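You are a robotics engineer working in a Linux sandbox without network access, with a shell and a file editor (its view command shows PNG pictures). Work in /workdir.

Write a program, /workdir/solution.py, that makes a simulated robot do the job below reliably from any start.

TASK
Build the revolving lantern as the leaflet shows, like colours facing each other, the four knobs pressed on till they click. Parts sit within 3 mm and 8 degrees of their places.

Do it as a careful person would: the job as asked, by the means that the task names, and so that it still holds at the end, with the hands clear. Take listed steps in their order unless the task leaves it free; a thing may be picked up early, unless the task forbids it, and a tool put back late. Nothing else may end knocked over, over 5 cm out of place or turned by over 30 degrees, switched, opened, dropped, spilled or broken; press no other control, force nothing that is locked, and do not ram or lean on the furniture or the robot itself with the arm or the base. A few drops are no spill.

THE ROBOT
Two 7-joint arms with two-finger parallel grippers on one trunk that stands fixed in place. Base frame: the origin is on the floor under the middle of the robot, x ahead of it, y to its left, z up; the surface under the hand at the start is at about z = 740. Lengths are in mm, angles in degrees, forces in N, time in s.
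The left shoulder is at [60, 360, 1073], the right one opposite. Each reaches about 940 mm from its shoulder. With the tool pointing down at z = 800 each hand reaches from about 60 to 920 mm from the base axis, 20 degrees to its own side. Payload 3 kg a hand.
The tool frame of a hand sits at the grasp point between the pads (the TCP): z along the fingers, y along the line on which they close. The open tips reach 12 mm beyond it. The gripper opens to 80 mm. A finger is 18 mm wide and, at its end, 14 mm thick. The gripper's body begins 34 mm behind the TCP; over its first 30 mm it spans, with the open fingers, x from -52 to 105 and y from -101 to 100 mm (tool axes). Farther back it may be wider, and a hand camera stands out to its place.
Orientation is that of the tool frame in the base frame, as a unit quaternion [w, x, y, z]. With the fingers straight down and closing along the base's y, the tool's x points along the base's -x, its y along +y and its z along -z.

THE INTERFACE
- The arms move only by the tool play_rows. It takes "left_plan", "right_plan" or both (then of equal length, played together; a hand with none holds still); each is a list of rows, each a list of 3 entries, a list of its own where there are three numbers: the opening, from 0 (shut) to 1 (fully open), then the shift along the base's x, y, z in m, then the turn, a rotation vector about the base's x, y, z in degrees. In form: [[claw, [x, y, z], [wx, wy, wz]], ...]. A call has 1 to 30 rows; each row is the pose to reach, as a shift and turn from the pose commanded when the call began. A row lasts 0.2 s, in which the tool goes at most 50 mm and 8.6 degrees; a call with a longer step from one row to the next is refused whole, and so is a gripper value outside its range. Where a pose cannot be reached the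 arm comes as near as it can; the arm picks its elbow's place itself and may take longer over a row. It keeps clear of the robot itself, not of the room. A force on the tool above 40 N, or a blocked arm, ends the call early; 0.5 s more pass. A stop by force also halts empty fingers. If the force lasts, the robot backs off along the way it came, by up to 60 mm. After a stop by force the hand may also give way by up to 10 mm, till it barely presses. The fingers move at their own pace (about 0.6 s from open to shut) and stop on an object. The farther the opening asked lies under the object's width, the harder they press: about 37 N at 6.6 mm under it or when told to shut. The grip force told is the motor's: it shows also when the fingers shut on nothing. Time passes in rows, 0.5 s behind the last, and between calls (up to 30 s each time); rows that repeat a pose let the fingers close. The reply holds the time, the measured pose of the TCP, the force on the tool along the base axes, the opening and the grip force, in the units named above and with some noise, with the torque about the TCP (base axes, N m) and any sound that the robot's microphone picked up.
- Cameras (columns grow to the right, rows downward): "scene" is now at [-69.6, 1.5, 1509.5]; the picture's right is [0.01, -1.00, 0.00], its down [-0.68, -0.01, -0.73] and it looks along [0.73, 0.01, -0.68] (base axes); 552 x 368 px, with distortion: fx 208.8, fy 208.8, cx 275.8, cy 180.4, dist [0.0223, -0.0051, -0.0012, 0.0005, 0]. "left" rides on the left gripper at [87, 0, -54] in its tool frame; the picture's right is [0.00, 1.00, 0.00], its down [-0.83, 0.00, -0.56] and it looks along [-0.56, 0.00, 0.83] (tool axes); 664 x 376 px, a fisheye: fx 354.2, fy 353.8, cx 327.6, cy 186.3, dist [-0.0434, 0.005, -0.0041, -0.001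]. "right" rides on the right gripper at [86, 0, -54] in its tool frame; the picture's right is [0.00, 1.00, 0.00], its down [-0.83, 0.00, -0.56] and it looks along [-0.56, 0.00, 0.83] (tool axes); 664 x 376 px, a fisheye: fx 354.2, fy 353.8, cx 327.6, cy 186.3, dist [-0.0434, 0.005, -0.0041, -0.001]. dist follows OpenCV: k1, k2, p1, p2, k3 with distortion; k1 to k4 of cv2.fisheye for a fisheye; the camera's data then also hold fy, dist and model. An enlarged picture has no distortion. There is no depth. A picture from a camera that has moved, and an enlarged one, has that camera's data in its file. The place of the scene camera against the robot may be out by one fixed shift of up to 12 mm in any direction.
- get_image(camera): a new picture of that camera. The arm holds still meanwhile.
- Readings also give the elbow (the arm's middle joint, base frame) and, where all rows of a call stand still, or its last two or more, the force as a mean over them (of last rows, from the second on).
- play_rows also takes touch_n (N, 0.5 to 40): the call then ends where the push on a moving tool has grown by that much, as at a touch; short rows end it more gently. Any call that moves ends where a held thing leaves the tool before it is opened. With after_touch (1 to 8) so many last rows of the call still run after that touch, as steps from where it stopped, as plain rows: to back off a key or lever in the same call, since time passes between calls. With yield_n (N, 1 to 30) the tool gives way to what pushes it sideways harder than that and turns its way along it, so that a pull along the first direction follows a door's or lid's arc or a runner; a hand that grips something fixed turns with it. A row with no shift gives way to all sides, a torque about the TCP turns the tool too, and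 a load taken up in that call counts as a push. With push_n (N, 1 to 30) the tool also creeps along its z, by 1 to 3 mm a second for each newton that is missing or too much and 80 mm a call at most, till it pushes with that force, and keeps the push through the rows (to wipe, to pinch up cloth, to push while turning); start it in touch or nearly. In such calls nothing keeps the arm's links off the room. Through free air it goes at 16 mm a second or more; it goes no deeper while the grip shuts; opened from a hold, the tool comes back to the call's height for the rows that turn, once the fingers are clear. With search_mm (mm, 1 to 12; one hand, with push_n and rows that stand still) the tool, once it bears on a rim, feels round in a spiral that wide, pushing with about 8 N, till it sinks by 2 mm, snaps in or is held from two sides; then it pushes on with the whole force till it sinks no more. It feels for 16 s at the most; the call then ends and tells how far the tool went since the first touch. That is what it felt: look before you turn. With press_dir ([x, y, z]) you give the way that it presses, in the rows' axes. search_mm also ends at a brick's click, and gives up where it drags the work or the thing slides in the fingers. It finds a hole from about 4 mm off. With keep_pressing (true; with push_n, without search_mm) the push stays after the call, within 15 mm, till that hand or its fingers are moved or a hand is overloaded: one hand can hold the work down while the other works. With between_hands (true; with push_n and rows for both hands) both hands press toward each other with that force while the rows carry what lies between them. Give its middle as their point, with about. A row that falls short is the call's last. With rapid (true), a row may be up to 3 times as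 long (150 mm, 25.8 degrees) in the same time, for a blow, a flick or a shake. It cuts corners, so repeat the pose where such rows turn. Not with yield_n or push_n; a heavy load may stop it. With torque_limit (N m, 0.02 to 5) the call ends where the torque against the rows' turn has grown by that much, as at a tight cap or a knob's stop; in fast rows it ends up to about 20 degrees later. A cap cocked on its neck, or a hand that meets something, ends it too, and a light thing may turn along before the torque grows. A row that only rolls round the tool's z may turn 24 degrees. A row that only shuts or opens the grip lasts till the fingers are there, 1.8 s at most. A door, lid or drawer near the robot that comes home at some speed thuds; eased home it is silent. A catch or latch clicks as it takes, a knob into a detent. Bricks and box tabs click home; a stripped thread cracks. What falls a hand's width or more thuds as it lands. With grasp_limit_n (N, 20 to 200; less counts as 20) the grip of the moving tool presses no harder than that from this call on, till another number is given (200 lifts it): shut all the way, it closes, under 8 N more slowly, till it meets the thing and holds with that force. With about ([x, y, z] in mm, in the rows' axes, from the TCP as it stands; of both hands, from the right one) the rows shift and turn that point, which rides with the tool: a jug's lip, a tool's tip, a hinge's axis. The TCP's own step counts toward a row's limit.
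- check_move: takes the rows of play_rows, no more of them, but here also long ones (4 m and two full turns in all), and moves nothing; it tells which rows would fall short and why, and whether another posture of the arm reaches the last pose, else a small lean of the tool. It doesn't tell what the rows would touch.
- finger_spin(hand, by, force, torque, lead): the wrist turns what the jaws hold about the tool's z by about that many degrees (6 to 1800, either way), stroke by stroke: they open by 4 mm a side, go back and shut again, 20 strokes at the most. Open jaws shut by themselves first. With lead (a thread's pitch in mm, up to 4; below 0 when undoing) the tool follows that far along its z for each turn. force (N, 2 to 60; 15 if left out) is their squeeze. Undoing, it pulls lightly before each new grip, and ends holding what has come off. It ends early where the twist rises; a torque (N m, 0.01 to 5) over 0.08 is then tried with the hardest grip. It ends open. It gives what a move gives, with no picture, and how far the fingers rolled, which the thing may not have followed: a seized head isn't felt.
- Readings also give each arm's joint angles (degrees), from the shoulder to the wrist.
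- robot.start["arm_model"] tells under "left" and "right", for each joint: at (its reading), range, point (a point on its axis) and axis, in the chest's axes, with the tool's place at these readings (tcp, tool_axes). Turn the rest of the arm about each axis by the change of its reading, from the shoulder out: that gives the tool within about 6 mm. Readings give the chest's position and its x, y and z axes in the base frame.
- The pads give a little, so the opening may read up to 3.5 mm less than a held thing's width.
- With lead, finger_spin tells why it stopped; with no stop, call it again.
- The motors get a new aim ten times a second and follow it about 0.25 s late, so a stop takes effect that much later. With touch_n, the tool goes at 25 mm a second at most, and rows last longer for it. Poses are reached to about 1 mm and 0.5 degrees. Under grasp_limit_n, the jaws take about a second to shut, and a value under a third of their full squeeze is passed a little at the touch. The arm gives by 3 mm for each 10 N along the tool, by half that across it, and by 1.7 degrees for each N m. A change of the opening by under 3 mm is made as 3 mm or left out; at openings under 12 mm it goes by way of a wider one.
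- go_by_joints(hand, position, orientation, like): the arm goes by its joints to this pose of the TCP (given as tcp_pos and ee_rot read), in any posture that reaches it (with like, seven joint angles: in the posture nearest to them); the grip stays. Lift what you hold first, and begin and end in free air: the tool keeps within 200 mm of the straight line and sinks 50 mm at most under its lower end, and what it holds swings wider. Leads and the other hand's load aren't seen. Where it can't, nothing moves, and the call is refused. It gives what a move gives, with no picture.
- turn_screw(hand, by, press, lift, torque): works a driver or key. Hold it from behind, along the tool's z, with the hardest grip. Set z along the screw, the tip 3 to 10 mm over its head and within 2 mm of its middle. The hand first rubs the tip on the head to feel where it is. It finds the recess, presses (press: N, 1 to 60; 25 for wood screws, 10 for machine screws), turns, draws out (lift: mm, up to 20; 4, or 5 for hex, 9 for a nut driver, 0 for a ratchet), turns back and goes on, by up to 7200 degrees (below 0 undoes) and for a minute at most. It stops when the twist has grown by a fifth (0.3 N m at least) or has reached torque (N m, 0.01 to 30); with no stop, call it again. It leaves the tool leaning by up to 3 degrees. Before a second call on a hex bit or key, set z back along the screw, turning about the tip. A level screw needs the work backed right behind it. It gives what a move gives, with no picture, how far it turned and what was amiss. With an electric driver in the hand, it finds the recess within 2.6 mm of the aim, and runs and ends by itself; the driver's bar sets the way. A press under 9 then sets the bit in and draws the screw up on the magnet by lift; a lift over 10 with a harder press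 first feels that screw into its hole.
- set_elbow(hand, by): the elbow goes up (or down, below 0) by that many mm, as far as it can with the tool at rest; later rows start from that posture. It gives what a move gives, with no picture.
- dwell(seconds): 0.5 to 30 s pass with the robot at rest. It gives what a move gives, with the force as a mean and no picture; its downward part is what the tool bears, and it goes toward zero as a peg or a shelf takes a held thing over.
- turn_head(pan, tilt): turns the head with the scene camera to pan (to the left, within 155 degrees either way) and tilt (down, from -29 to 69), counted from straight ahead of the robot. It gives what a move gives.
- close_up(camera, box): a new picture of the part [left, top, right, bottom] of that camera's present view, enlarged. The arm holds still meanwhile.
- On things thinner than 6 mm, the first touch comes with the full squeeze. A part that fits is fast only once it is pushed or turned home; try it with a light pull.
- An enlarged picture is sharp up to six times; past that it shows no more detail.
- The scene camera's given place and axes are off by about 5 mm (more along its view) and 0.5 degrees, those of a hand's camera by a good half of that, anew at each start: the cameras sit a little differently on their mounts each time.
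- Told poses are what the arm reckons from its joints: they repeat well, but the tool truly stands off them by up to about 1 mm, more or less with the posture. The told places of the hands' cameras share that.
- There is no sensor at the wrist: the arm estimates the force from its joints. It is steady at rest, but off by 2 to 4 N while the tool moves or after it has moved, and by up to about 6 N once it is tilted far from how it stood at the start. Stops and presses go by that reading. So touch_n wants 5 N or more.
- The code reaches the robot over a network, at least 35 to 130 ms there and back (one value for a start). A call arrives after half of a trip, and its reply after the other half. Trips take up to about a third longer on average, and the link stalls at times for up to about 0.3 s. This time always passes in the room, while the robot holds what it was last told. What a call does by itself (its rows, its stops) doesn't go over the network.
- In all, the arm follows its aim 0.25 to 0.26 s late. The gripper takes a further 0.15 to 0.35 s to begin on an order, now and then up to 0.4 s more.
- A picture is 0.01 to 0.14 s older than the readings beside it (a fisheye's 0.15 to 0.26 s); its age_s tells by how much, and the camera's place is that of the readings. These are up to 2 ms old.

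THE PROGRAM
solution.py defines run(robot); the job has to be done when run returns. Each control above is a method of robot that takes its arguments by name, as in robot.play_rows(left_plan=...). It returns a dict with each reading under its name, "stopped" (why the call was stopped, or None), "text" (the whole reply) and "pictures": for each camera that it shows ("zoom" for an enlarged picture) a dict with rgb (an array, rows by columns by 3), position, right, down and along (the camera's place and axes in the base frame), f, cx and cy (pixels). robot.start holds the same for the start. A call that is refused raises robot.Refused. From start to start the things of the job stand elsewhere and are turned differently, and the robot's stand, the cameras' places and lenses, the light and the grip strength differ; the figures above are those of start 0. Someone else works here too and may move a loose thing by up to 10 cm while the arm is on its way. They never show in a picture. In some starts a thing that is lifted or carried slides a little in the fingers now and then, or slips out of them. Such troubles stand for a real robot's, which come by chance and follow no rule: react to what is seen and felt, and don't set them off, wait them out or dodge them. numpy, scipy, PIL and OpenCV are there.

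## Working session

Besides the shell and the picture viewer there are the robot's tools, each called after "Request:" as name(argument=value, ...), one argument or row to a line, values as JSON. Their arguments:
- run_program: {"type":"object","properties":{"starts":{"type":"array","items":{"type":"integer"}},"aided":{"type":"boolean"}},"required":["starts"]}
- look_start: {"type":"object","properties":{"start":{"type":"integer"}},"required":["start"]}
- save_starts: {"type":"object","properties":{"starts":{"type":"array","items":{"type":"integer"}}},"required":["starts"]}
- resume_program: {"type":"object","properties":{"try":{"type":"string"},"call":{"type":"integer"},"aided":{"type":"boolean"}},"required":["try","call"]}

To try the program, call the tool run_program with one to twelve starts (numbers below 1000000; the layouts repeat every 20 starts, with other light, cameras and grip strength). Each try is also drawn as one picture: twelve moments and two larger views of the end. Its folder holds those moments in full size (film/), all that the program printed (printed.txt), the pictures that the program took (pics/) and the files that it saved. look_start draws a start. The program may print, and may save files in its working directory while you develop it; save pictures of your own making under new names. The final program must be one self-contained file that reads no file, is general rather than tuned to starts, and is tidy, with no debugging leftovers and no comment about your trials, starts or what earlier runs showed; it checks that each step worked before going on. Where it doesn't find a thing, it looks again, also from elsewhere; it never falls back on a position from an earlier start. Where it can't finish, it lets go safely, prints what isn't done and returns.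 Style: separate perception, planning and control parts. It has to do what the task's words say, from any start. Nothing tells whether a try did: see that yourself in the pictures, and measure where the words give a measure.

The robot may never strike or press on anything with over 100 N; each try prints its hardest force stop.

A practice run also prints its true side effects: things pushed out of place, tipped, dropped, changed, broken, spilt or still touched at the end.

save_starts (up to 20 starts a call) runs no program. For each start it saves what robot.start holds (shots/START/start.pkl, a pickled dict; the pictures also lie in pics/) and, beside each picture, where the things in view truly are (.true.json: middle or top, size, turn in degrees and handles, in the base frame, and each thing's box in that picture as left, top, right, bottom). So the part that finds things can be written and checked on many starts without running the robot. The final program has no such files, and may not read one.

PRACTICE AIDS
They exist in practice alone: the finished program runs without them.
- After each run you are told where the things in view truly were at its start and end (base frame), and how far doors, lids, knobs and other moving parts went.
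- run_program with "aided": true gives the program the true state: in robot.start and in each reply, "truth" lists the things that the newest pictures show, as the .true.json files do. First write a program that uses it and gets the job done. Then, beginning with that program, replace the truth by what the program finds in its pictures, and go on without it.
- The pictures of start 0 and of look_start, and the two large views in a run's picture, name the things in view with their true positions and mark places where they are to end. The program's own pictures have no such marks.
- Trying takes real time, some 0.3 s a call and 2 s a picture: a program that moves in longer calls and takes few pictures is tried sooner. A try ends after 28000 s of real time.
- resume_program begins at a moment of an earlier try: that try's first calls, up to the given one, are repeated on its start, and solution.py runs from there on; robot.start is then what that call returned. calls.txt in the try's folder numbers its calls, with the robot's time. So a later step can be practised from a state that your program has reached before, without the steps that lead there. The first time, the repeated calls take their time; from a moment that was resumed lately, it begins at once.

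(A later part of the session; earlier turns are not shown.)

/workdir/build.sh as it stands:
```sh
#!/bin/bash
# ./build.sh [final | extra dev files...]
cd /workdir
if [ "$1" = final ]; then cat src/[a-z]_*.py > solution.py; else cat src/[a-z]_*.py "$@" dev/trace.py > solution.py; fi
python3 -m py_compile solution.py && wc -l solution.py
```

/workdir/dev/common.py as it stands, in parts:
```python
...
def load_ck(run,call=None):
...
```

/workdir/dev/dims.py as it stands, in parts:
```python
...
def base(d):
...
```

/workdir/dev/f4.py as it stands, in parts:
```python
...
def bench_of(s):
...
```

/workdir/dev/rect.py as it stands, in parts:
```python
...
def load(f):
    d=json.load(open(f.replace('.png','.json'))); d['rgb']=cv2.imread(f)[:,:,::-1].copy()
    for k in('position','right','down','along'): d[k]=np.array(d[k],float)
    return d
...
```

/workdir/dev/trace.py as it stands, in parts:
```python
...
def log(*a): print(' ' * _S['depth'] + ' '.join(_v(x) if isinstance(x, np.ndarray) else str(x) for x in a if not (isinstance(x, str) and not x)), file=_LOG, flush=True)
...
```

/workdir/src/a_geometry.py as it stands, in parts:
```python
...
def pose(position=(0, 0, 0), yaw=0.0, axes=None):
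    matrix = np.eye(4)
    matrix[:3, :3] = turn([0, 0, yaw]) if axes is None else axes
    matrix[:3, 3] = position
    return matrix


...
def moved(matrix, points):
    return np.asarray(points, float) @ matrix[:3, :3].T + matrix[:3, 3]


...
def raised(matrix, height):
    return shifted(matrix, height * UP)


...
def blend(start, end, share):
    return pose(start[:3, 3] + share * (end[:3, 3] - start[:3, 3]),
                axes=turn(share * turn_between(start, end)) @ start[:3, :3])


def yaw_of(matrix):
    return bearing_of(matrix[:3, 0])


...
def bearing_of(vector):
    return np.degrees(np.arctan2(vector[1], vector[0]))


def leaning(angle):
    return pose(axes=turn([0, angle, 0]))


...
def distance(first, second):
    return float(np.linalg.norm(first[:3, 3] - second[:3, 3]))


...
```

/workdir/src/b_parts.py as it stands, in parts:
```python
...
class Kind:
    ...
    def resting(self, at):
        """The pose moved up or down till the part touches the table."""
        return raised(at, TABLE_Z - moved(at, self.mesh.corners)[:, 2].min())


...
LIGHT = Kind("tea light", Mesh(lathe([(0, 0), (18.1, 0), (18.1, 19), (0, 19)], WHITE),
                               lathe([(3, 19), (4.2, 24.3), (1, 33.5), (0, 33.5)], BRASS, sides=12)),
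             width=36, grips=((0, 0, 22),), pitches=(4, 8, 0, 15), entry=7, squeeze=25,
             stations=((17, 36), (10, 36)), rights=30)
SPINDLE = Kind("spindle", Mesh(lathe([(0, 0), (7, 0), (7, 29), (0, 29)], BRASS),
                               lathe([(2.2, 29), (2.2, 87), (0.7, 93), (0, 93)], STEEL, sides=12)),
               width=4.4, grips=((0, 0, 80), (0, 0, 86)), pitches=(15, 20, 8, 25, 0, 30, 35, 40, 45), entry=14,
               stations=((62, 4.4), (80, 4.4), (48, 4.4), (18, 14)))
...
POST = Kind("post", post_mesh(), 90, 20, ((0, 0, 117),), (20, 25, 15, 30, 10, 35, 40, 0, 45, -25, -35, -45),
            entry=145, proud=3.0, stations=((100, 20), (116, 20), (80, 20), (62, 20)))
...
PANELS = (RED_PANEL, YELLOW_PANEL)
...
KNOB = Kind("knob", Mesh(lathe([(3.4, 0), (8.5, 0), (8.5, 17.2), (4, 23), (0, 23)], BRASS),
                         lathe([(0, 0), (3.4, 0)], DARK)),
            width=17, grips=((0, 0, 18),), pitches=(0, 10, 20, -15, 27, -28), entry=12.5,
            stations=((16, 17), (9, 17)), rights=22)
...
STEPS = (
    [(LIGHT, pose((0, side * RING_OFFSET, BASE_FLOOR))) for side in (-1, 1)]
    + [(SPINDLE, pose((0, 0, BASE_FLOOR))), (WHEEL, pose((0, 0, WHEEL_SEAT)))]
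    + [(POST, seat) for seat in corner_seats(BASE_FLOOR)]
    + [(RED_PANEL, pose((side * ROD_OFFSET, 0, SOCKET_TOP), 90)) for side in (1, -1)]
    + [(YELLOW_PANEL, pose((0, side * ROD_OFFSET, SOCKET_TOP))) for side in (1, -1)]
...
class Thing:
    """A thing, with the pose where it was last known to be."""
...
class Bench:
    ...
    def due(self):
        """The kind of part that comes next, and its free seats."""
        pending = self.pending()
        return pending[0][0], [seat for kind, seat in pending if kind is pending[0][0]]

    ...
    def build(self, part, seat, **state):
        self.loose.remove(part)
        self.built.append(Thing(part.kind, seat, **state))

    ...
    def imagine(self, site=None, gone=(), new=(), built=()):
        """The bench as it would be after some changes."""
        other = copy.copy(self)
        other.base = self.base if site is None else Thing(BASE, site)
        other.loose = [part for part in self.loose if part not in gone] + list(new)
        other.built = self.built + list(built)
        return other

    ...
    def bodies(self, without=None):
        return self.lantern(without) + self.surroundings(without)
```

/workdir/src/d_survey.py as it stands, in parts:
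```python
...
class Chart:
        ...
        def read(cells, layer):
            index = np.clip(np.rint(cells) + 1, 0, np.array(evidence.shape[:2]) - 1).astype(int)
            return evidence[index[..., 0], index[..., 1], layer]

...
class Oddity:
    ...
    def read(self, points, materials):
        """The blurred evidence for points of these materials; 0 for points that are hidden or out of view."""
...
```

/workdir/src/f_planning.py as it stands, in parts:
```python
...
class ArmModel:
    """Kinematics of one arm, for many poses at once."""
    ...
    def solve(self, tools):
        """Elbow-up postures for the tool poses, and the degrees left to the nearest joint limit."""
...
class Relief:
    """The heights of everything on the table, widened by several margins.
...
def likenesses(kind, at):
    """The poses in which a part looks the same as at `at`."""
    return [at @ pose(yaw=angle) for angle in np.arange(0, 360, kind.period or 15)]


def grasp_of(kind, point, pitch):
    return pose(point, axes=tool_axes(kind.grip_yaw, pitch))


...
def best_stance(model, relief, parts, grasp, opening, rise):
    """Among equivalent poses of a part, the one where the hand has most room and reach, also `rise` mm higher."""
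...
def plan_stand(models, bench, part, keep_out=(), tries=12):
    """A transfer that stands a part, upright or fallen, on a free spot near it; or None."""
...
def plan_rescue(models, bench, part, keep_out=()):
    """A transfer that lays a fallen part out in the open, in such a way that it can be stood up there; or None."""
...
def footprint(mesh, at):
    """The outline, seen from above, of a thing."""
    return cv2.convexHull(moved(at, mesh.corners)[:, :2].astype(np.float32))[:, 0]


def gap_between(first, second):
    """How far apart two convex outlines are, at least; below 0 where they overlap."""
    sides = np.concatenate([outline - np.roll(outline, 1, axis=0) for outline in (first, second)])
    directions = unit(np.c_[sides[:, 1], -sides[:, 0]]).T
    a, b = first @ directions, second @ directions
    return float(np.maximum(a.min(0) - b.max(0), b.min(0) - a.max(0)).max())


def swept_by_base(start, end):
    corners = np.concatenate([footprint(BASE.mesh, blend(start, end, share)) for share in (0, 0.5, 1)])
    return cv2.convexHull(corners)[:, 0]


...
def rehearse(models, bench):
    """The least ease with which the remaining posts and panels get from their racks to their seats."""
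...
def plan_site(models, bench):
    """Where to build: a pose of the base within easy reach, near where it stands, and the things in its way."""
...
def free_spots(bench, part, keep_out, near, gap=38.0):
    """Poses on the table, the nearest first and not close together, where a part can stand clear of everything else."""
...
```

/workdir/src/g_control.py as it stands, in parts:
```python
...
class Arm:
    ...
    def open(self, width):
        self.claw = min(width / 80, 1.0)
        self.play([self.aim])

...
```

View /tmp/m.png

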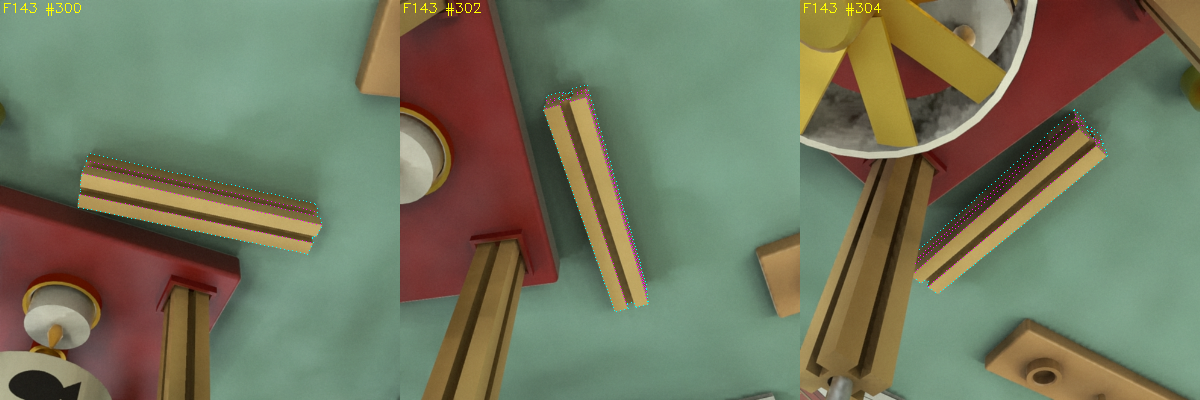

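```bash
cd /workdir && grep -n "#26[0-7] " runs/024_start6/log.txt | cut -c1-200; sed 's/ *||.*//' runs/024_start15/log.txt | grep -v "lantern \[[0-9]*\] sup" | grep -B32 -A14 -m1 SETBACK | cut -c1-150; grep -n -B4 -A3 "WHY" runs/024_start15/log.txt | cut -c1-200 | head -30
```

```text
391:    #260 L n6 c0.54 (51.2 -45.1 0.0) > (803.7 147.6 930.9) w43.0 F(0 -0 -1) || q(18 41 -4 85 18 37 -39) t509
392:    #261 L n7 c0.54 (0.0 0.0 -133.4) touch=7.0 > (803.6 147.9 797.4) w43.0 F(1 -0 0) || q(17 54 -2 82 22 27 -43) t515
395:    #263 L n3 c0.54 (-0.1 0.2 0.0) > (803.4 147.8 797.1) w43.0 F(1 -0 0) || q(17 54 -2 82 22 27 -43) t516
396:    #264 L n3 c0.54 (0.0 0.0 -40.9) touch=7.0 > (806.3 146.6 764.4) w43.0 F(-1 0 0) || q(16 59 -0 79 22 25 -44) t519
397:    #265 L n2 c0.00 (0.0 0.0 0.0) grasp=200.0 > (806.9 146.9 764.7) w19.0 F(-0 0 0) || q(16 59 -0 79 22 25 -44) t520
398:    #266 L n4 c0.00 (0.0 0.0 30.0) > (803.6 147.9 786.8) w19.0 F(1 -1 1) || q(16 55 -1 82 21 26 -44) t522
400:    #267 L n14 c0.00 (-65.6 112.1 165.5) > (803.5 148.3 910.4) w0.0 F(1 -1 -0) STOP heard: thud || q(17 42 -3 86 18 36 -40) t523
  #248 L n13 c1.00 (-93.2 290.4 149.1) > (560.2 243.1 1082.3) w79.9 F(0 -1 1)
  #249 R n16 c0.20 (205.8 -85.8 -125.9) > (767.8 -287.3 956.3) w15.5 F(0 -0 3)
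  #250 R set_elbow hand=right by=300 > (767.9 -287.5 956.3) w15.5 F(1 -1 2)
  F150 red panel [251] sup 0.94 d (-0.5 -0.9 0.6 0.1 -0.1 0.0) [859.2 -257.4 750.6|-31.9 t1.7]
  F151 red panel [251] sup 0.90 d (1.7 -0.9 -0.1 0.1 -0.6 -0.3) [861.4 -257.4 750.0|-32.2 t1.4]
  #252 R n7 c0.20 (92.7 33.1 0.0) > (860.6 -254.5 955.9) w15.5 F(1 -1 1)
  #253 R n6 c0.20 (0.0 0.0 -100.2) touch=7.0 > (861.0 -254.4 856.4) w15.5 F(1 -0 3)
  #254 R n2 c0.00 (0.0 0.0 0.0) grasp=200.0 > (861.0 -254.3 856.4) w3.3 F(1 -0 3)
  #255 R n5 c0.00 (0.6 1.0 40.0) > (861.4 -253.4 895.9) w3.3 F(0 0 -1)
 go_on_with right
  insert right [65.0 0.0 27.0|90.0 t0.0]
   #256 R n18 c0.00 (-60.2 210.5 152.0) > (801.6 -43.9 1048.3) w3.3 F(1 -2 -1)
   #257 R n7 c0.00 (-19.3 67.4 -6.2) > (781.4 24.3 1041.4) w3.3 F(1 -1 -0)
   #258 R set_elbow hand=right by=300 > (781.4 24.4 1041.5) w3.3 F(0 -1 -0)
   F152 lantern [259, 260] sup 0.83 d (0.1 0.2 0.0 0 0.0 -0.2) [717.1 21.7 740.0|2.2 t0.0]
   F155 red panel [259, 260] sup 0.89 d (1.2 -2.6 -0.1 -0.1 0.2 -0.7) [782.6 22.2 935.4|91.6 t0.2]
   #261 R n3 c0.00 (-1.2 2.4 0.0) > (781.5 26.7 1042.1) w3.3 F(0 -2 -1)
   #262 R n2 c0.00 (0.0 0.0 -26.6) touch=7.0 > (780.9 26.5 1015.4) w3.3 F(1 -1 -2)
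   F156 lantern [263, 264] sup 0.75 d (0.2 -0.2 0.0 0 0.0 0.0) [717.3 21.5 740.0|2.2 t0.0]
   F159 red panel [263, 264] sup 0.93 d (-0.2 0.6 -0.6 -0.1 -0.1 0.5) [781.8 24.9 908.7|92.6 t0.1]
   feel_in right [65.0 0.0 27.0|90.0 t0.0]
    #265 R n4 c0.00 (0.4 -0.9 0.0) > (781.0 25.9 1015.7) w3.3 F(0 -0 -2)
    #266 R n7 c0.00 (0.0 0.0 -28.0) touch=7.0 > (781.9 26.1 987.5) w3.3 F(1 -1 -1)
    F160 lantern [267, 268] sup 0.79 d (-0.1 0.2 0.0 0 0.0 0.0) [717.2 21.7 740.0|2.2 t0.0]
    F163 red panel [267, 268] sup 0.95 d (-0.1 0.1 0.4 0.2 -0.1 -0.1) [782.7 24.7 881.2|92.5 t0.3]
    #269 R n16 c0.00 (0.0 0.0 -119.8) touch=7.0 > (781.7 25.7 873.6) w3.3 F(1 -0 0) STOP
  #270 R n1 c0.20 (0.0 0.0 0.0) > (781.6 25.8 873.5) w16.5 F(1 0 0)
  #271 R n5 c0.20 (0.0 0.0 36.0) > (781.7 25.8 909.6) w16.5 F(0 1 -3)
  F164 lantern [272, 273] sup 0.70 d (-0.1 0.2 0.0 0.0 0 0.0) [717.2 21.9 740.0|2.3 t0.0]
  F167 red panel [272, 273] sup 0.98 d (0.3 -0.1 0.4 -0.3 0 0.3) [782.4 24.3 767.4|92.5 t0.3]
== CK 273 built 9 t0
add_part
 SETBACK no grasp serves for the red panel
== CK 273 built 9 t0
look_round
 #274 L n11 c1.00 (-130.5 296.6 -2.4) > (429.5 540.4 1079.9) w79.9 F(0 0 2)
 #275 R n4 c0.20 (0.0 0.0 22.7) > (781.8 26.1 932.2) w16.5 F(0 0 -4)
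 #276 R n20 c0.20 (-351.6 -545.9 147.7) > (429.4 -520.2 1080.2) w16.5 F(1 2 -2)
== CK 278 built 9 t0
draw_base_near
== CK 278 built 9 t0
add_part
 SETBACK no grasp serves for the red panel
== CK 278 built 9 t0
look_round
== CK 280 built 9 t0
draw_base_near
80-  #61 L n3 c0.40 (0.1 -1.0 0.0) > (716.3 46.7 928.1) w32.0 F(0 0 1) || q(34 41 -11 80 8 60 114) t143
81-  #62 L n8 c0.40 (0.0 0.0 -151.1) touch=7.0 > (716.1 46.4 776.7) w32.0 F(0 0 2) || q(33 55 -9 79 10 46 113) t149
82-  #63 L n2 c0.00 (0.0 0.0 0.0) grasp=200.0 > (715.6 46.0 776.7) w21.8 F(-2 0 2) || q(33 55 -9 79 10 47 113) t151
83-  #64 L n9 c0.00 (0 -38.1 0.0) > (716.8 16.7 776.2) w21.8 F(-0 -3 0) STOP || q(36 58 -12 74 13 50 114) t153
84:  WHY stopped in row 8 (left hand): the force on the tool passed its limit at 40 N (the readings are from after the stop); the commanded
85-  #65 L n1 c0.40 (0.0 0.0 0.0) > (717.7 17.6 776.3) w31.7 F(1 0 1) || q(36 58 -12 74 13 50 114) t154
86-  #66 L n11 c0.40 (0.0 0.0 151.5) > (717.3 18.4 928.1) w31.7 F(-1 2 1) || q(38 44 -14 75 11 62 115) t157
87-  F24 lantern [67, 68] sup 0.90 d (1.1 3.4 0.0 0 0.0 -0.5) [717.9 20.2 740.0|2.8 t0.0] || sd (0.11 0.10 0.00 0.00 0.00 0.09)
```

```bash
cd /workdir && sed -n 62,92p runs/024_start15/log.txt | cut -c1-190; python3 -c "
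import pickle
s=pickle.load(open('shots/0/start.pkl','rb')); print(s['arm_model']['left']['range'])"; ls runs/024_start15/pics | sed -n 30,50p | tr '\n' ' '; grep -n "^6[3-5]" runs/024_start15/calls.txt | cut -c1-400; python3 dev/vf.py 024_start15 24 -s500
```

```text
    #48 L n3 c0.34 (0.2 0.1 0.0) > (579.8 97.4 795.9) w27.4 F(0 1 2) || q(26 32 1 119 -1 29 42) t101
    #49 L n2 c0.34 (0.0 0.0 -37.8) touch=7.0 > (579.8 97.5 758.3) w27.4 F(-1 1 1) || q(26 37 0 118 -1 26 42) t103
    #50 L n2 c0.00 (0.0 0.0 0.0) grasp=200.0 > (579.8 97.6 758.2) w16.2 F(-1 1 2) || q(26 37 0 118 -1 26 42) t104
    #51 L n4 c0.00 (0.0 0.0 30.0) > (580.0 97.6 787.8) w16.2 F(0 0 -1) || q(26 33 1 119 -1 28 42) t106
   put_down left [580.0 0.0 740.0|15.0 t0.0]
    #52 L n11 c0.00 (0.1 -97.5 166.0) > (579.4 -0.4 953.8) w16.2 F(-1 1 2) || q(31 22 4 107 -2 51 51) t109
    #53 L n3 c0.00 (0.2 0.1 0.0) > (580.5 -0.3 953.4) w16.2 F(-1 1 1) || q(31 22 4 107 -2 51 51) t110
    #54 L n20 c0.00 (0.0 0.0 -200.4) touch=7.0 > (580.1 0.2 758.1) w16.2 F(1 0 2) STOP || q(32 42 2 106 -3 31 52) t120
    #55 L n1 c0.34 (0.0 0.0 0.0) > (580.1 0.2 758.1) w27.1 F(2 0 1) || q(32 42 2 106 -3 31 52) t121
    #56 L n5 c0.34 (0.0 0.0 31.0) > (580.3 0.3 789.2) w27.1 F(1 1 -0) || q(32 39 3 107 -3 34 52) t123
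== CK 56 built 0 t123
draw_base_near
 slide_base [716.4 8.5 740.0|3.0 t0.0]
  #57 L n9 c0.34 (0.0 0.0 138.9) > (580.0 -0.2 927.9) w27.1 F(2 -0 2) || q(32 24 3 108 -2 48 51) t137
  #58 L n15 c0.40 (136.3 47.5 0.0) > (716.2 47.7 928.1) w32.0 F(0 1 1) || q(34 41 -11 81 8 59 114) t141
  F21 lantern [59, 60] sup 0.86 d (0.0 -0.9 0.0 0 0.0 0.3) [716.5 46.6 740.0|3.3 t0.0] || sd (0.11 0.09 0.00 0.00 0.00 0.08)
  F22 lantern [59] sup 0.78 d (0.6 -0.3 0.2 0.0 0 0) [717.0 46.4 740.2|3.3 t0.0] || sd (0.37 0.51 0.36 0.09 0.09 0.09)
  F23 lantern [60] sup 0.96 d (-0.2 0 0.1 -0.1 0.0 0) [716.2 46.6 740.1|3.3 t0.1] || sd (0.14 0.10 0.27 0.07 0.09 0.07)
  #61 L n3 c0.40 (0.1 -1.0 0.0) > (716.3 46.7 928.1) w32.0 F(0 0 1) || q(34 41 -11 80 8 60 114) t143
  #62 L n8 c0.40 (0.0 0.0 -151.1) touch=7.0 > (716.1 46.4 776.7) w32.0 F(0 0 2) || q(33 55 -9 79 10 46 113) t149
  #63 L n2 c0.00 (0.0 0.0 0.0) grasp=200.0 > (715.6 46.0 776.7) w21.8 F(-2 0 2) || q(33 55 -9 79 10 47 113) t151
  #64 L n9 c0.00 (0 -38.1 0.0) > (716.8 16.7 776.2) w21.8 F(-0 -3 0) STOP || q(36 58 -12 74 13 50 114) t153
  WHY stopped in row 8 (left hand): the force on the tool passed its limit at 40 N (the readings are from after the stop); the commanded
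  #65 L n1 c0.40 (0.0 0.0 0.0) > (717.7 17.6 776.3) w31.7 F(1 0 1) || q(36 58 -12 74 13 50 114) t154
  #66 L n11 c0.40 (0.0 0.0 151.5) > (717.3 18.4 928.1) w31.7 F(-1 2 1) || q(38 44 -14 75 11 62 115) t157
  F24 lantern [67, 68] sup 0.90 d (1.1 3.4 0.0 0 0.0 -0.5) [717.9 20.2 740.0|2.8 t0.0] || sd (0.11 0.10 0.00 0.00 0.00 0.09)
  F25 lantern [67] sup 0.84 d (0.5 -0.2 0.1 0 0 0) [718.4 20.0 740.1|2.7 t0.0] || sd (0.37 0.49 0.37 0.09 0.09 0.09)
  F26 lantern [68] sup 0.98 d (-0.2 0.0 -0.2 -0.1 0.0 0) [717.7 20.3 739.8|2.8 t0.1] || sd (0.14 0.10 0.27 0.08 0.10 0.08)
== CK 68 built 0 t0
add_part
 pick left tea light[612.6 239.1 740.0|-0.0 t0.0] pitch 4 g(-0 0 22) o46 ease 1.00/0.31
[[-164.0, 164.0], [-99.0, 99.0], [-164.0, 164.0], [6.0, 174.0], [-164.0, 164.0], [-33.0, 179.0], [-209.0, 119.0]]
036_zoom.png 037_zoom.json 037_zoom.png 038_zoom.json 038_zoom.png 039_zoom.json 039_zoom.png 043_zoom.json 043_zoom.png 044_zoom.json 044_zoom.png 047_zoom.json 047_zoom.png 054_zoom.json 054_zoom.png 058_zoom.json 058_zoom.png 073_zoom.json 073_zoom.png 074_zoom.json 074_zoom.png 63:63 150.8 s play_rows
64:64 153.0 s play_rows
65:65 154.0 s play_rows
```

View /tmp/m.png

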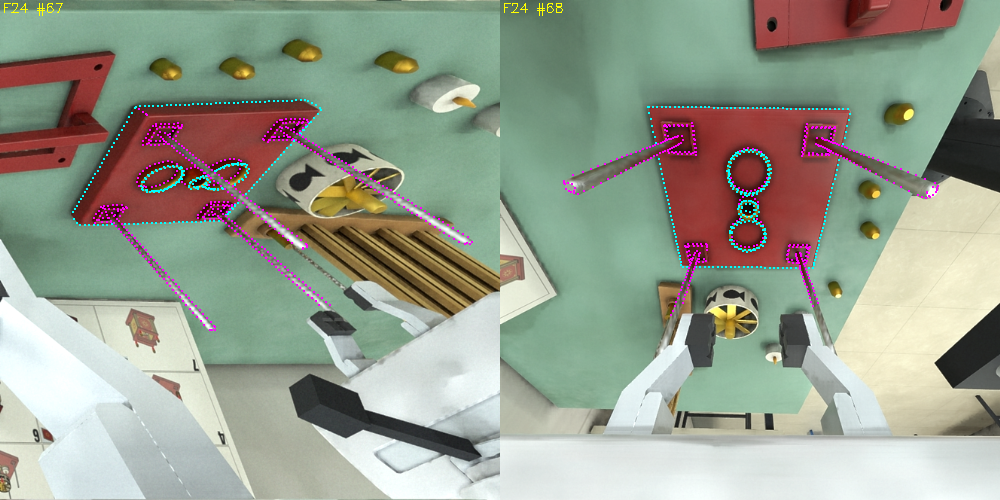

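```bash
cd /workdir && cat resume.sh && export OMP_NUM_THREADS=1 && cat > /tmp/k.py <<'E'
exec(open('/workdir/dev/common.py').read())
j=load_ck('024_start15',278); b=j.bench
print(b.base.at[:2,3],yaw_of(b.base.at),[(p.kind.name,p.at[:3,3],yaw_of(p.at)) for p in b.loose if p.kind in PANELS])
kind,seats=b.due(); part=[p for p in b.loose if p.kind is kind][0]
rel=Relief(b.bodies(part))
for m in j.models:
  for pt in ((0,0,106),(-20,0,106),(-30,0,106)):
    for pitch in (15,20,25,30,35,40,45,-25,-35):
        g=grasp_of(kind,pt,pitch)
        st=best_stance(m,rel,likenesses(kind,part.at),g,kind.opening,70)
        pl=best_stance(m,rel,likenesses(kind,b.base.at@seats[0]),g,kind.opening,kind.entry+12)
        sp=m.solve([raised(l@g,70) for l in likenesses(kind,part.at)])[1].max()
        print(m.side,pt,pitch,'%.2f (%.0f) %.2f'%(st.ease,sp,pl.ease)) if m.side=='right' else 0
j=load_ck('024_start15',56); b=j.bench
print([(p.kind.name,p.at[:3,3],yaw_of(p.at)) for p in b.loose if p.kind in PANELS])
print(rehearse(j.models,b.imagine(site=pose((716.4,8.5,740),3))),rehearse(j.models,b.imagine(site=pose((717,21,740),2.3))))
E
python3 /tmp/k.py
./resume.sh 024_start15 56 '
arm=job.arms["left"]
g=Arm.glide
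def glide(self,target,step=20.0,rest=1):
    if step==6:
        for k in range(8):
            self.play([blend(self.aim,target,1/(8-k))])
        return
    return g(self,target,step,rest)
Arm.glide=glide
job.draw_base_near()
'
```

```text
#!/bin/bash
# resume.sh RUNPREFIX CALL [python statement(s) using job] : dev build that continues from a checkpoint
cd /workdir
python3 - "$@" <<'P'
import sys,glob,zlib,base64
d=glob.glob('/workdir/runs/'+sys.argv[1]+'*')[0]; c=int(sys.argv[2])
blob=base64.b64encode(zlib.compress(open(f'{d}/ck{c}.pkl','rb').read(),9)).decode()
body=sys.argv[3] if len(sys.argv)>3 else 'job.carry_out()'
open('/tmp/_resume.py','w').write(f'\ndef run(robot):\n    job = _restore(robot, "{blob}", {c})\n'+''.join('    '+l+'\n' for l in body.split('\n')))
P
./build.sh /tmp/_resume.py
[718.35  21.48] 2.334808922837481 [('yellow panel', array([ 833.96, -297.05,  750.01]), np.float64(-32.606883035604675)), ('yellow panel', array([ 885.79, -215.7 ,  750.02]), np.float64(-32.6893910465393)), ('red panel', array([ 911.86, -175.24,  750.01]), np.float64(-32.83114210165634))]
right (0, 0, 106) 15 -9.00 (-99) 0.95
right (0, 0, 106) 20 -9.00 (-99) 0.95
right (0, 0, 106) 25 -9.00 (-99) 0.95
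right (0, 0, 106) 30 -9.00 (-99) 0.52
right (0, 0, 106) 35 -9.00 (-6) 0.31
right (0, 0, 106) 40 -9.00 (3) -0.34
right (0, 0, 106) 45 0.13 (8) -0.34
right (0, 0, 106) -25 -9.00 (-99) -0.32
right (0, 0, 106) -35 -9.00 (-6) -0.32
right (-20, 0, 106) 15 -9.00 (-99) 0.95
right (-20, 0, 106) 20 -9.00 (-99) 0.52
right (-20, 0, 106) 25 -9.00 (-99) 0.31
right (-20, 0, 106) 30 -9.00 (0) -0.34
right (-20, 0, 106) 35 0.23 (8) -0.34
right (-20, 0, 106) 40 0.47 (12) -0.34
right (-20, 0, 106) 45 0.13 (15) -0.34
right (-20, 0, 106) -25 -9.00 (-99) 0.53
right (-20, 0, 106) -35 -9.00 (-99) -0.32
right (-30, 0, 106) 15 -9.00 (-99) -0.12
right (-30, 0, 106) 20 -9.00 (-99) -0.34
right (-30, 0, 106) 25 -9.00 (-3) -0.34
right (-30, 0, 106) 30 0.20 (6) -0.34
right (-30, 0, 106) 35 0.49 (12) -0.34
right (-30, 0, 106) 40 0.68 (16) -0.34
right (-30, 0, 106) 45 0.56 (18) -0.34
right (-30, 0, 106) -25 -9.00 (-99) 0.96
right (-30, 0, 106) -35 -9.00 (-99) 0.11
[('yellow panel', array([ 834.35, -297.41,  750.01]), np.float64(-31.88048198783261)), ('red panel', array([ 859.66, -256.5 ,  750.02]), np.float64(-31.91957960930054)), ('yellow panel', array([ 885.14, -215.41,  750.02]), np.float64(-31.96298999922608)), ('red panel', array([ 910.71, -174.63,  750.01]), np.float64(-32.10474105597711))]
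-1.0 -1.0
2598 solution.py
```

Request:
resume_program(
  try="024_start15",
  call=56,
)

```text
start 15: the program ran to its end; ended at 162 s after 19 calls; force stops 0; side effects: none; picture: runs/025_start15/film.png
truly, at the start (base frame, mm): lantern base middle [715.0, 47.0, 824.0], turned -87.0 degrees; lantern post middle [842.0, 415.0, 814.0], turned -95.0 degrees; lantern panel middle [909.0, -174.0, 808.0], turned -32.0 degrees; lantern post middle [838.0, 361.0, 814.0], turned -95.0 degrees; lantern panel middle [882.0, -218.0, 808.0], turned -32.0 degrees; lantern post middle [833.0, 307.0, 814.0], turned -95.0 degrees; lantern panel middle [858.0, -256.0, 808.0], turned -32.0 degrees; lantern post middle [828.0, 253.0, 814.0], turned -95.0 degrees; lantern panel middle [831.0, -300.0, 808.0], turned -32.0 degrees; tea light middle [610.0, 238.0, 757.0], turned -57.0 degrees; tea light middle [644.0, 339.0, 757.0], turned -91.0 degrees; lantern spindle middle [824.0, 199.0, 798.0], turned -95.0 degrees; shadow wheel middle [732.0, 210.0, 771.0], turned -90.0 degrees; lantern top middle [652.0, -198.0, 762.0], turned -82.0 degrees; lantern knob middle [572.0, 157.0, 751.0], turned -123.0 degrees; lantern knob middle [579.0, 97.0, 751.0], turned -68.0 degrees
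truly, at the end (base frame, mm): lantern base middle [717.0, 10.0, 824.0], turned -88.0 degrees; lantern post middle [842.0, 415.0, 814.0], turned -95.0 degrees; lantern panel middle [909.0, -174.0, 808.0], turned -32.0 degrees; lantern post middle [838.0, 361.0, 814.0], turned -95.0 degrees; lantern panel middle [882.0, -218.0, 808.0], turned -32.0 degrees; lantern post middle [833.0, 307.0, 814.0], turned -95.0 degrees; lantern panel middle [858.0, -256.0, 808.0], turned -32.0 degrees; lantern post middle [828.0, 253.0, 814.0], turned -95.0 degrees; lantern panel middle [831.0, -300.0, 808.0], turned -32.0 degrees; tea light middle [610.0, 238.0, 757.0], turned -57.0 degrees; tea light middle [644.0, 339.0, 757.0], turned -91.0 degrees; lantern spindle middle [824.0, 199.0, 798.0], turned -95.0 degrees; shadow wheel middle [732.0, 210.0, 771.0], turned -90.0 degrees; lantern top middle [652.0, -198.0, 762.0], turned -82.0 degrees; lantern knob middle [572.0, 157.0, 751.0], turned -123.0 degrees; lantern knob middle [580.0, 0.0, 751.0], turned -68.0 degrees
calls 19 cpu 12 wall 39
```

```bash
cd /workdir && cut -c1-190 runs/025_start15/log.txt; grep -h -A12 "slide_base" runs/02[34]*/log.txt | grep -A1 "c0.00 (0.0 0.0 0.0) grasp" | grep -v "grasp\|^--" | cut -c1-140
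```

```text
draw_base_near
 slide_base [716.4 8.5 740.0|3.0 t0.0]
  #57 L n9 c0.34 (0.0 0.0 138.9) > (579.8 -0.3 927.6) w27.1 F(1 -1 1) || q(32 24 3 108 -2 48 51) t136
  #58 L n15 c0.40 (136.4 47.5 0.1) > (716.4 46.8 927.5) w32.0 F(-1 1 1) || q(34 41 -11 80 8 59 114) t139
  F1 lantern [3, 4] sup 0.83 d (0.2 -0.8 0.0 0 0.0 0.3) [716.6 46.8 740.0|3.3 t0.0] || sd (0.11 0.10 0.00 0.00 0.00 0.09)
  F2 lantern [3] sup 0.81 d (0.8 -0.2 0.6 0.0 -0.1 0) [717.4 46.5 740.6|3.3 t0.1] || sd (0.37 0.51 0.36 0.09 0.09 0.09)
  F3 lantern [4] sup 0.98 d (-0.2 -0.1 -0.1 -0.1 0.0 0) [716.5 46.7 739.9|3.3 t0.1] || sd (0.14 0.10 0.28 0.07 0.09 0.08)
  #61 L n3 c0.40 (0.2 -0.5 0.0) > (716.4 46.8 927.6) w32.0 F(-0 1 1) || q(34 41 -11 80 8 59 114) t142
  #62 L n8 c0.40 (0.0 0.0 -150.8) touch=7.0 > (717.1 46.6 777.0) w32.0 F(-0 0 1) || q(33 55 -9 79 10 47 113) t148
  #63 L n2 c0.00 (0.0 0.0 0.0) grasp=200.0 > (716.3 46.6 776.3) w21.8 F(-3 -1 2) || q(33 55 -9 79 10 47 113) t150
  #64 L n1 c0.00 (0 -4.8 0.0) > (716.6 44.1 776.2) w21.8 F(-2 4 0) || q(33 55 -9 79 10 47 114) t150
  #65 L n1 c0.00 (0 -5.1 0.1) > (717.2 38.7 776.4) w21.8 F(2 5 2) || q(33 56 -9 78 10 47 114) t151
  #66 L n1 c0.00 (-0.1 -5.1 0.1) > (717.1 32.8 776.3) w21.8 F(-2 4 1) || q(33 56 -9 77 10 48 114) t152
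  #67 L n1 c0.00 (-0.1 -5.0 0.1) > (716.2 27.7 776.2) w21.8 F(0 4 0) || q(34 57 -9 76 10 48 115) t153
  #68 L n1 c0.00 (0 -5.0 0.1) > (716.8 22.4 776.0) w21.8 F(-1 3 1) || q(34 57 -9 75 10 49 115) t154
  #69 L n1 c0.00 (-0.1 -4.9 0.2) > (716.7 17.4 776.2) w21.8 F(-1 3 0) || q(34 58 -9 74 10 49 116) t154
  #70 L n1 c0.00 (-0.1 -4.7 0.2) > (717.1 12.3 777.3) w21.8 F(1 1 -1) || q(34 58 -9 73 10 49 116) t156
  #71 L n1 c0.00 (-0.3 -4.5 0) > (716.7 8.1 777.5) w21.8 F(-1 2 -0) || q(35 58 -9 73 10 50 117) t157
  #72 L n1 c0.40 (0.0 0.0 0.0) > (716.2 8.0 777.5) w31.7 F(0 -0 2) || q(35 58 -9 73 10 50 117) t159
  #73 L n11 c0.40 (0.0 0.0 150.9) > (715.9 8.0 928.9) w31.7 F(-0 1 2) || q(36 44 -11 74 9 62 117) t161
  F4 lantern [18, 19] sup 0.80 d (1.4 1.5 0.0 0 0.0 -1.0) [718.1 9.6 740.0|2.3 t0.0] || sd (0.11 0.10 0.00 0.00 0.00 0.09)
  F5 lantern [18] sup 0.84 d (1.0 -0.4 0.5 0.0 0 0) [719.1 9.2 740.5|2.3 t0.0] || sd (0.37 0.49 0.37 0.09 0.09 0.09)
  F6 lantern [19] sup 0.98 d (-0.2 -0.1 -0.3 -0.1 0.0 0.0) [718.0 9.5 739.7|2.3 t0.1] || sd (0.14 0.10 0.28 0.07 0.10 0.08)
cpu 12 wall 39
  #63 L n7 c0.00 (-25.8 -12.7 0.0) > (713.3 11.2 776.6) w21.8 F(2 1 1) || q(27 57 1 74 -1 49 83) t126
  #75 L n13 c0.00 (-52.1 -39.0 0.0) > (744.3 27.0 776.4) w21.6 F(1 1 2) || q(30 62 -6 65 7 53 97) t165
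  #133 L n7 c0.00 (-26.1 0.2 0.0) > (721.1 32.6 776.5) w22.0 F(3 -1 1) || q(30 56 -5 76 5 48 92) t293
  #65 L n9 c0.00 (0.3 -38.6 0.0) > (715.9 9.2 776.2) w21.8 F(-1 4 2) || q(39 59 -15 73 16 50 113) t129
  #58 L n15 c0.00 (-64.8 -38.7 0.0) > (647.0 -14.9 905.1) w5.8 F(4 3 -0) || q(52 32 -19 108 14 22 2) t119
  #77 L n7 c0.00 (-25.5 -12.8 0.0) > (728.5 -0.6 776.3) w21.9 F(3 2 1) || q(38 62 -15 66 16 54 105) t158
  #87 L n22 c0.00 (-116.7 -26.4 0.0) > (670.3 34.9 776.7) w21.8 F(2 2 0) || q(16 50 14 90 -16 42 -33) t187
  #96 L n20 c0.00 (-103.8 0.2 0.0) > (649.0 20.3 775.9) w20.8 F(4 1 0) || q(8 51 26 93 -30 43 -191) t203
  #77 L n12 c0.00 (-39.0 38.9 0.0) > (705.4 47.0 776.2) w22.0 F(-4 -1 2) || q(37 54 -14 82 15 46 108) t160
  #72 L n22 c0.00 (-103.7 -52.0 0.0) > (689.6 17.1 776.4) w21.7 F(1 2 -1) || q(18 54 13 83 -15 46 -39) t156
  #61 L n15 c0.00 (-38.7 -65.2 0.0) > (705.3 15.4 776.8) w21.5 F(1 4 -1) || q(42 57 -19 77 21 49 117) t128
  #76 L n14 c0.00 (-65.1 -24.6 0.0) > (701.1 -12.1 777.3) w21.8 F(-1 1 -2) || q(40 58 -14 74 15 50 -52) t164
  #64 L n9 c0.00 (0 -38.1 0.0) > (716.8 16.7 776.2) w21.8 F(-0 -3 0) STOP || q(36 58 -12 74 13 50 114) t153
  #66 L n11 c0.00 (-12.8 -51.1 0.0) > (729.4 12.8 775.4) w21.8 F(-2 0 1) || q(24 60 4 69 -5 51 95) t150
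  #80 L n12 c0.00 (-38.7 39.5 0.0) > (705.5 47.5 776.3) w21.6 F(3 -2 0) || q(32 53 -7 83 8 45 112) t174
  #111 L n7 c0.00 (0.1 -25.9 0.0) > (706.7 18.7 776.4) w22.0 F(2 3 1) || q(39 56 -15 78 17 48 115) t249
  #78 L n15 c0.00 (-39.8 -65.3 0.0) > (703.7 13.3 776.0) w21.8 F(0 2 -3) || q(42 57 -19 77 21 49 117) t168
```

```bash
cd /workdir && for r in 024_start6 024_start7 024_start14; do echo == $r; sed 's/ *||.*//' runs/$r/log.txt | grep -v "lantern \[[0-9]*\] sup" | grep -m1 -B7 SETBACK | cut -c1-150; grep -A60 -m1 SETBACK runs/$r/log.txt | grep -v "^ *#\|^ *F[0-9]* [a-z]" | cut -c1-150; done; ./sb 024_start16 8 1;  ./sb 024_start20 8 1
```

```text
== 024_start6
  #183 L n4 c0.38 (0.0 0.0 -67.2) touch=7.0 > (851.1 401.5 869.1) w29.9 F(-0 0 2)
  #184 L n2 c0.00 (0.0 0.0 0.0) grasp=200.0 > (851.1 401.5 869.0) w20.1 F(-0 0 2)
  #185 L n8 c0.00 (-0.1 0.1 70.0) > (850.7 401.7 939.2) w20.1 F(0 1 0)
 go_on_with left
  insert left [-65.0 65.0 22.0|-0.0 t0.0]
   #186 L n17 c0.00 (-184.3 -307.9 114.0) > (710.1 167.5 1057.3) w0.0 F(-0 0 -1) STOP heard: thud
   WHY stopped in row 12 (left hand): the held thing left the tool; the commanded pose is now the measured one
   SETBACK the post slipped out of the left hand
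   SETBACK the post slipped out of the left hand
== CK 186 built 6 t339
look_round
== CK 192 built 6 t0
hunt post[710.0 167.6 940.3|-5.0 t0.1]
 views_round left 420 200 post[710.0 167.6 940.3|-5.0 t0.1]
 F114 HUNT post [194, 196, 198] merit 1.31 [720.4 192.6 750.9|82.0 t77.9] z (0.44 -0.87 0.21) mid (747.5 138.5 764.0)
 views_round left 273.5924523823386 93.59245238233859 post[720.4 192.6 750.9|82.0 t77.9]
 F115 HUNT post [201, 203, 205] merit 1.32 [720.1 192.9 751.1|-97.9 t77.8] z (0.44 -0.87 0.21) mid (747.3 138.8 764.1)
== CK 205 built 6 t0
add_part
 pick left post[843.7 455.8 752.0|6.3 t0.0] pitch 20 g(0 0 117) o30 ease 1.00/0.99
 go_on_with left
  insert left [-65.0 65.0 22.0|-0.0 t0.0]
   feel_in left [-65.0 65.0 22.0|-0.0 t0.0]
== CK 226 built 7 t0
add_part
 set_aside post[720.1 192.9 751.1|-97.9 t77.8]
  carry left post[720.1 192.9 751.1|-97.9 t77.8] pitch -45 g(-4 0 115) o35 ease 0.94/0.95
   pick left post[720.1 192.9 751.1|-97.9 t77.8] pitch -45 g(-4 0 115) o35 ease 0.94/0.95
== 024_start7
  #246 L n4 c0.38 (0.0 0.0 -67.0) touch=7.0 > (830.1 405.8 869.6) w30.0 F(1 1 0)
  #247 L n2 c0.00 (0.0 0.0 0.0) grasp=200.0 > (830.1 406.1 869.7) w20.0 F(0 1 1)
  #248 L n8 c0.00 (-0.1 0.0 70.0) > (829.6 406.4 939.6) w20.0 F(1 2 -0)
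 go_on_with left
  insert left [-65.0 65.0 22.0|-0.0 t0.0]
   #249 L n20 c0.00 (-199.7 -335.8 113.6) > (663.1 126.4 1057.3) w0.0 F(1 2 -1) STOP heard: thud
   WHY stopped in row 16 (left hand): the held thing left the tool; the commanded pose is now the measured one
   SETBACK the post slipped out of the left hand
   SETBACK the post slipped out of the left hand
== CK 249 built 6 t477
look_round
== CK 254 built 6 t0
hunt post[663.3 126.7 940.3|-6.7 t0.2]
 views_round left 420 200 post[663.3 126.7 940.3|-6.7 t0.2]
 F135 HUNT post [256, 258, 260] merit 1.36 [626.9 141.6 751.0|175.8 t90.0] z (-0.99 0.16 0.00) mid (565.6 151.3 751.0)
 views_round left 273.5924523823386 93.59245238233859 post[626.9 141.6 751.0|175.8 t90.0]
 F136 HUNT post [263, 265, 267] merit 1.39 [626.5 141.7 750.6|-27.9 t90.0] z (-0.99 0.16 0) mid (565.2 151.4 750.6)
== CK 267 built 6 t0
add_part
 pick left post[825.6 463.1 752.0|5.6 t0.0] pitch 20 g(0 0 117) o30 ease 1.00/1.00
 go_on_with left
  insert left [-65.0 65.0 22.0|-0.0 t0.0]
   feel_in left [-65.0 65.0 22.0|-0.0 t0.0]
== CK 288 built 7 t0
add_part
 set_aside post[504.0 161.2 750.0|-9.0 t90.0]
  carry left post[504.0 161.2 750.0|-9.0 t90.0] pitch 28 g(-7 0 100) o32 ease 0.39/1.00
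   pick left post[504.0 161.2 750.0|-9.0 t90.0] pitch 28 g(-7 0 100) o32 ease 0.39/1.00
== 024_start14
  F126 post [224] sup 0.63 d (3.8 -0.4 0.5 -0.1 0.1 -0.3) [849.9 427.5 752.5|-73.4 t0.1]
  F127 post [224] sup 0.62 d (3.9 -0.5 0.4 -0.1 0.0 -0.2) [850.0 427.4 752.4|-73.4 t0.1]
  #225 L n3 c0.38 (7.6 -12.3 0.0) > (850.0 427.8 936.0) w29.9 F(-1 -0 -1)
  #226 L n4 c0.38 (0.0 0.0 -67.1) touch=7.0 > (850.1 427.1 869.3) w29.9 F(-2 0 1)
  #227 L n2 c0.00 (0.0 0.0 0.0) grasp=200.0 > (850.2 427.2 869.3) w20.0 F(-2 0 1)
  #228 L n9 c0.00 (0.1 0.1 70.0) > (849.8 427.5 929.3) w0.0 F(-1 -0 -2) STOP
  WHY stopped in row 8 (left hand): the held thing left the tool; the commanded pose is now the measured one
  SETBACK the post slipped out of the left hand
  SETBACK the post slipped out of the left hand
== CK 228 built 6 t428
look_round
== CK 233 built 6 t0
hunt post[850.1 427.5 812.3|-73.5 t0.1]
 views_round left 420 200 post[850.1 427.5 812.3|-73.5 t0.1]
 F128 HUNT post [235, 237, 239] merit 1.15 [849.4 427.1 752.4|17.3 t0.0] z (0 0.00 1.00) mid (849.4 427.1 814.4)
 views_round left 273.5924523823386 93.59245238233859 post[849.4 427.1 752.4|17.3 t0.0]
 F129 HUNT post [242, 244, 246] merit 1.06 [849.6 427.2 752.1|18.0 t0.0] z (0.00 0.00 1.00) mid (849.6 427.2 814.1)
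== CK 246 built 6 t0
add_part
 pick left post[849.6 427.2 752.0|18.0 t0.0] pitch 20 g(0 0 117) o30 ease 0.80/1.00
 go_on_with left
  insert left [-65.0 65.0 22.0|-0.0 t0.0]
   feel_in left [-65.0 65.0 22.0|-0.0 t0.0]
== CK 269 built 7 t0
add_part
 pick left post[830.2 477.3 752.0|17.1 t0.0] pitch 20 g(0 0 117) o30 ease 0.99/1.00
draw_base_near
 slide_base [732.1 12.0 740.0|-26.8 t0.0]
  #50 R n9 c0.34 (0.0 0.0 139.1) > (559.6 -100.4 928.0) w27.1 F(1 -0 -2)
  #51 R n14 c0.34 (-129.9 -420.1 151.9) > (430.2 -519.1 1080.1) w27.1 F(1 1 -2)
  #52 R set_elbow hand=right by=300 > (430.5 -518.8 1080.1) w27.1 F(1 0 -0)
  #53 L n12 c0.20 (53.6 -262.6 -138.8) > (709.8 22.2 944.5) w16.1 F(1 -0 1)
  F21 lantern [54, 55] sup 0.01 d (-0.5 -0.6 0.0 0.0 0.0 0.4) [796.6 50.4 740.0|-26.4 t0.0]
  F24 lantern [54, 55] sup 0.21 d (-17.9 -3.9 0.0 0 0.0 1.8) [779.2 47.1 740.0|-25.0 t0.0]
  SETBACK the lantern is not where it stood
  F105 spindle [227, 228] sup 0.80 d (0.2 0.1 1.1 0.1 -0.1 0) [707.4 22.2 763.1|5.8 t0.2]
== CK 228 built 3 t0
add_part
 pick left shadow wheel[723.2 256.5 740.0|-0.0 t0.0] pitch -0 g(0 0 56) o24 ease 1.00/0.95
  #229 L n5 c0.20 (0.0 0.0 46.7) > (703.7 21.9 930.9) w16.6 F(0 1 0)
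  #230 L n10 c0.30 (19.7 234.9 -2.7) > (723.9 256.5 928.0) w24.5 F(0 -0 1)
  F106 shadow wheel [231] sup 0.03 d (-3.3 -4.7 -0.1 0.0 0 0.0) [719.9 251.8 739.9|-0.0 t0.0]
  F107 shadow wheel [231] sup 0.03 d (-7.4 -4.9 0.0 0 0 0.0) [715.8 251.6 740.0|-0.0 t0.0]
  SETBACK the shadow wheel is not where it stood
```

```bash
cd /workdir && for d in runs/02[0-4]_*; do python3 - $d <<'E'
import sys,re
L=open(sys.argv[1]+'/log.txt').read().split('\n'); out=''; kind='?'; ins=False
for l in L:
    m=re.match(r'\s*pick \w+ ([a-z ]+)\[',l)
    if m: kind={'tea light':'L','spindle':'S','shadow wheel':'W','post':'P','red panel':'R','yellow panel':'Y','top':'T','knob':'K'}[m.group(1)]; out+=' '+kind; ins=False
    if re.match(r'\s*insert',l): ins=True
    if 'left the tool' in l: out+='!OUT'
    m=re.match(r'\s*F\d+ (tea light|spindle|shadow wheel|post|red panel|yellow panel|top|knob) \[\d+, \d+\] sup ([\d.]+) d \(([^)]*)\)',l)
    if m and ins:
        d=[float(x) for x in m.group(3).split()]
        if float(m.group(2))>0.6 and d[2]<-3: out+='(%.0f)'%d[2]
print(sys.argv[1][5:],out)
E
done 2>/dev/null
```

```text
020_start3  K K K L L S W P P P P R R Y Y T K K K K
020_start4  K K K K L L S W W W P P P P R R Y Y
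020_start6  L L S
020_start8  K K K K K
021_start10  K L L S W P P P P R R Y Y T K K K K
021_start12  L K K K L L S W P P P P R R Y Y Y(-7)
021_start2  L L S W P P!OUT P P P P P
021_start4  K K K K L L S W P P P P R R R R
021_start8  K K K L L S!OUT S S S S
021_start9  K K L L S W P P P P R R Y Y T K!OUT K
022_start9 
023_start11  K L L S W P P P P R(-18) R Y Y T K K K K
023_start13  K K K K K L L S W P P P P R R Y Y T K(-4) K K K K
023_start14  K!OUT
023_start15  K L L S W P!OUT
023_start16  K L L S W P P P P!OUT
023_start17  K K L L S S
023_start18  K K K L L S W P P P P R R(-3)(-4)(-3)
023_start19  K K K L L S W P P P P R R R R R R
023_start20  K K L L!OUT
023_start5  K K L L S(-3) W P P P P R R Y Y T K K K K
023_start6  L L!OUT
023_start7  K L L S W P P P P R R Y Y T(-3) K!OUT
024_start14  K K L L S W P P P!OUT P P R R Y Y T K K K K
024_start15  K L L S W P P P P R
024_start16  K L L S W P(-10) P P P R R Y Y T K K K K
024_start20  K K K L L S W W P P P P R R Y Y T K K K K
024_start6  L L S W(-3) P P P!OUT P P!OUT P!OUT
024_start7  K L L S W P P P!OUT P P P R R Y Y T K(-4) K K K
```

```bash
cd /workdir && export OMP_NUM_THREADS=1 && cat > dev/f5.py <<'E'
# random fallen parts: which recovery plan serves?
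exec(open('/workdir/dev/f4.py').read().split("if __name__")[0])
import functools
STAGE={'L':(LIGHT,(0,1)),'S':(SPINDLE,(2,)),'P':(POST,(4,5,6,7)),'K':(KNOB,(13,14,15,16))}
@functools.cache
def prepared(s):
    st=pickle.load(open(f'shots/{s}/start.pkl','rb')); b=bench_of(s); M=[ArmModel(st,k) for k in('left','right')]
    K=[p for p in b.loose if p.kind is KNOB]
    for i,p in enumerate(K):
        if p.at[0,3]==560: p.at=pose((575,-40-60*(i-2),740))
    was=b.base.at; site,way=plan_site(M,b); b.base.at=site
    for t in way: t.at=next(free_spots(b,t,[swept_by_base(was,site)],t.at[:2,3]))
    return M,b
def case(key,n):
    g=np.random.default_rng(n); kind,stages=STAGE[key]; M,b0=prepared(int(n//5%20)); b=b0.imagine(); stage=g.choice(stages)
    for k,seat in STEPS[:stage]: b.build(min([p for p in b.loose if p.kind is k],key=lambda p:distance(p.at,b.base.at)),seat)
    old=min([p for p in b.loose if p.kind is kind],key=lambda p:distance(p.at,b.base.at)); b.loose.remove(old)
    outl=[footprint(*x) for x in b.bodies()]
    while True:
        xy=blend(old.at,b.base.at,g.uniform(0,0.8))[:2,3]+g.normal(size=2)*45
        at=kind.resting(pose((*xy,740),g.uniform(0,360))@leaning(90)@pose(-kind.mesh.centre))
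        f=footprint(kind.mesh,at)
        if xy[0]>505 and all(gap_between(f,o)>0 for o in outl): break
    part=Thing(kind,at); b.loose.append(part)
    return M,b,part,gap_between(f,outl[0]),min(gap_between(f,o) for o in outl[1+len(b.built):])
def solve(key,n):
    M,b,part,gl,go=case(key,n); t=time.process_time()
    how='stand' if plan_stand(M,b,part) else 'rescue' if plan_rescue(M,b,part) else 'drag' if 'plan_drag' in globals() and plan_drag(M,b,part) else 'NONE'
    return n,how,time.process_time()-t,gl,go,moved(part.at,part.kind.mesh.centre)[:2],bearing_of(part.at[:3,2])
if __name__=='__main__':
    from multiprocessing import Pool
    with Pool(2) as pool:
      for key in sys.argv[1]:
        R=pool.map(functools.partial(solve,key),eval(sys.argv[2]),5)
        print(key,{h:(sum(r[1]==h for r in R),'%.0fs'%max([0]+[r[2] for r in R if r[1]==h])) for h in('stand','rescue','drag','NONE')})
        print('  ',' '.join('%d:%.0f/%.0f(%.0f,%.0f,%.0f)'%(r[0],r[3],r[4],*r[5],r[6]) for r in R if r[1]=='NONE'),flush=True)
E
time python3 dev/f5.py LSPK "range(100)"
```

```text
L {'stand': (58, '1s'), 'rescue': (42, '8s'), 'drag': (0, '0s'), 'NONE': (0, '0s')}
   
Still running in the background as job /tmp/bash_jobs.1000/c402a9001b0b (pid 8077).
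```

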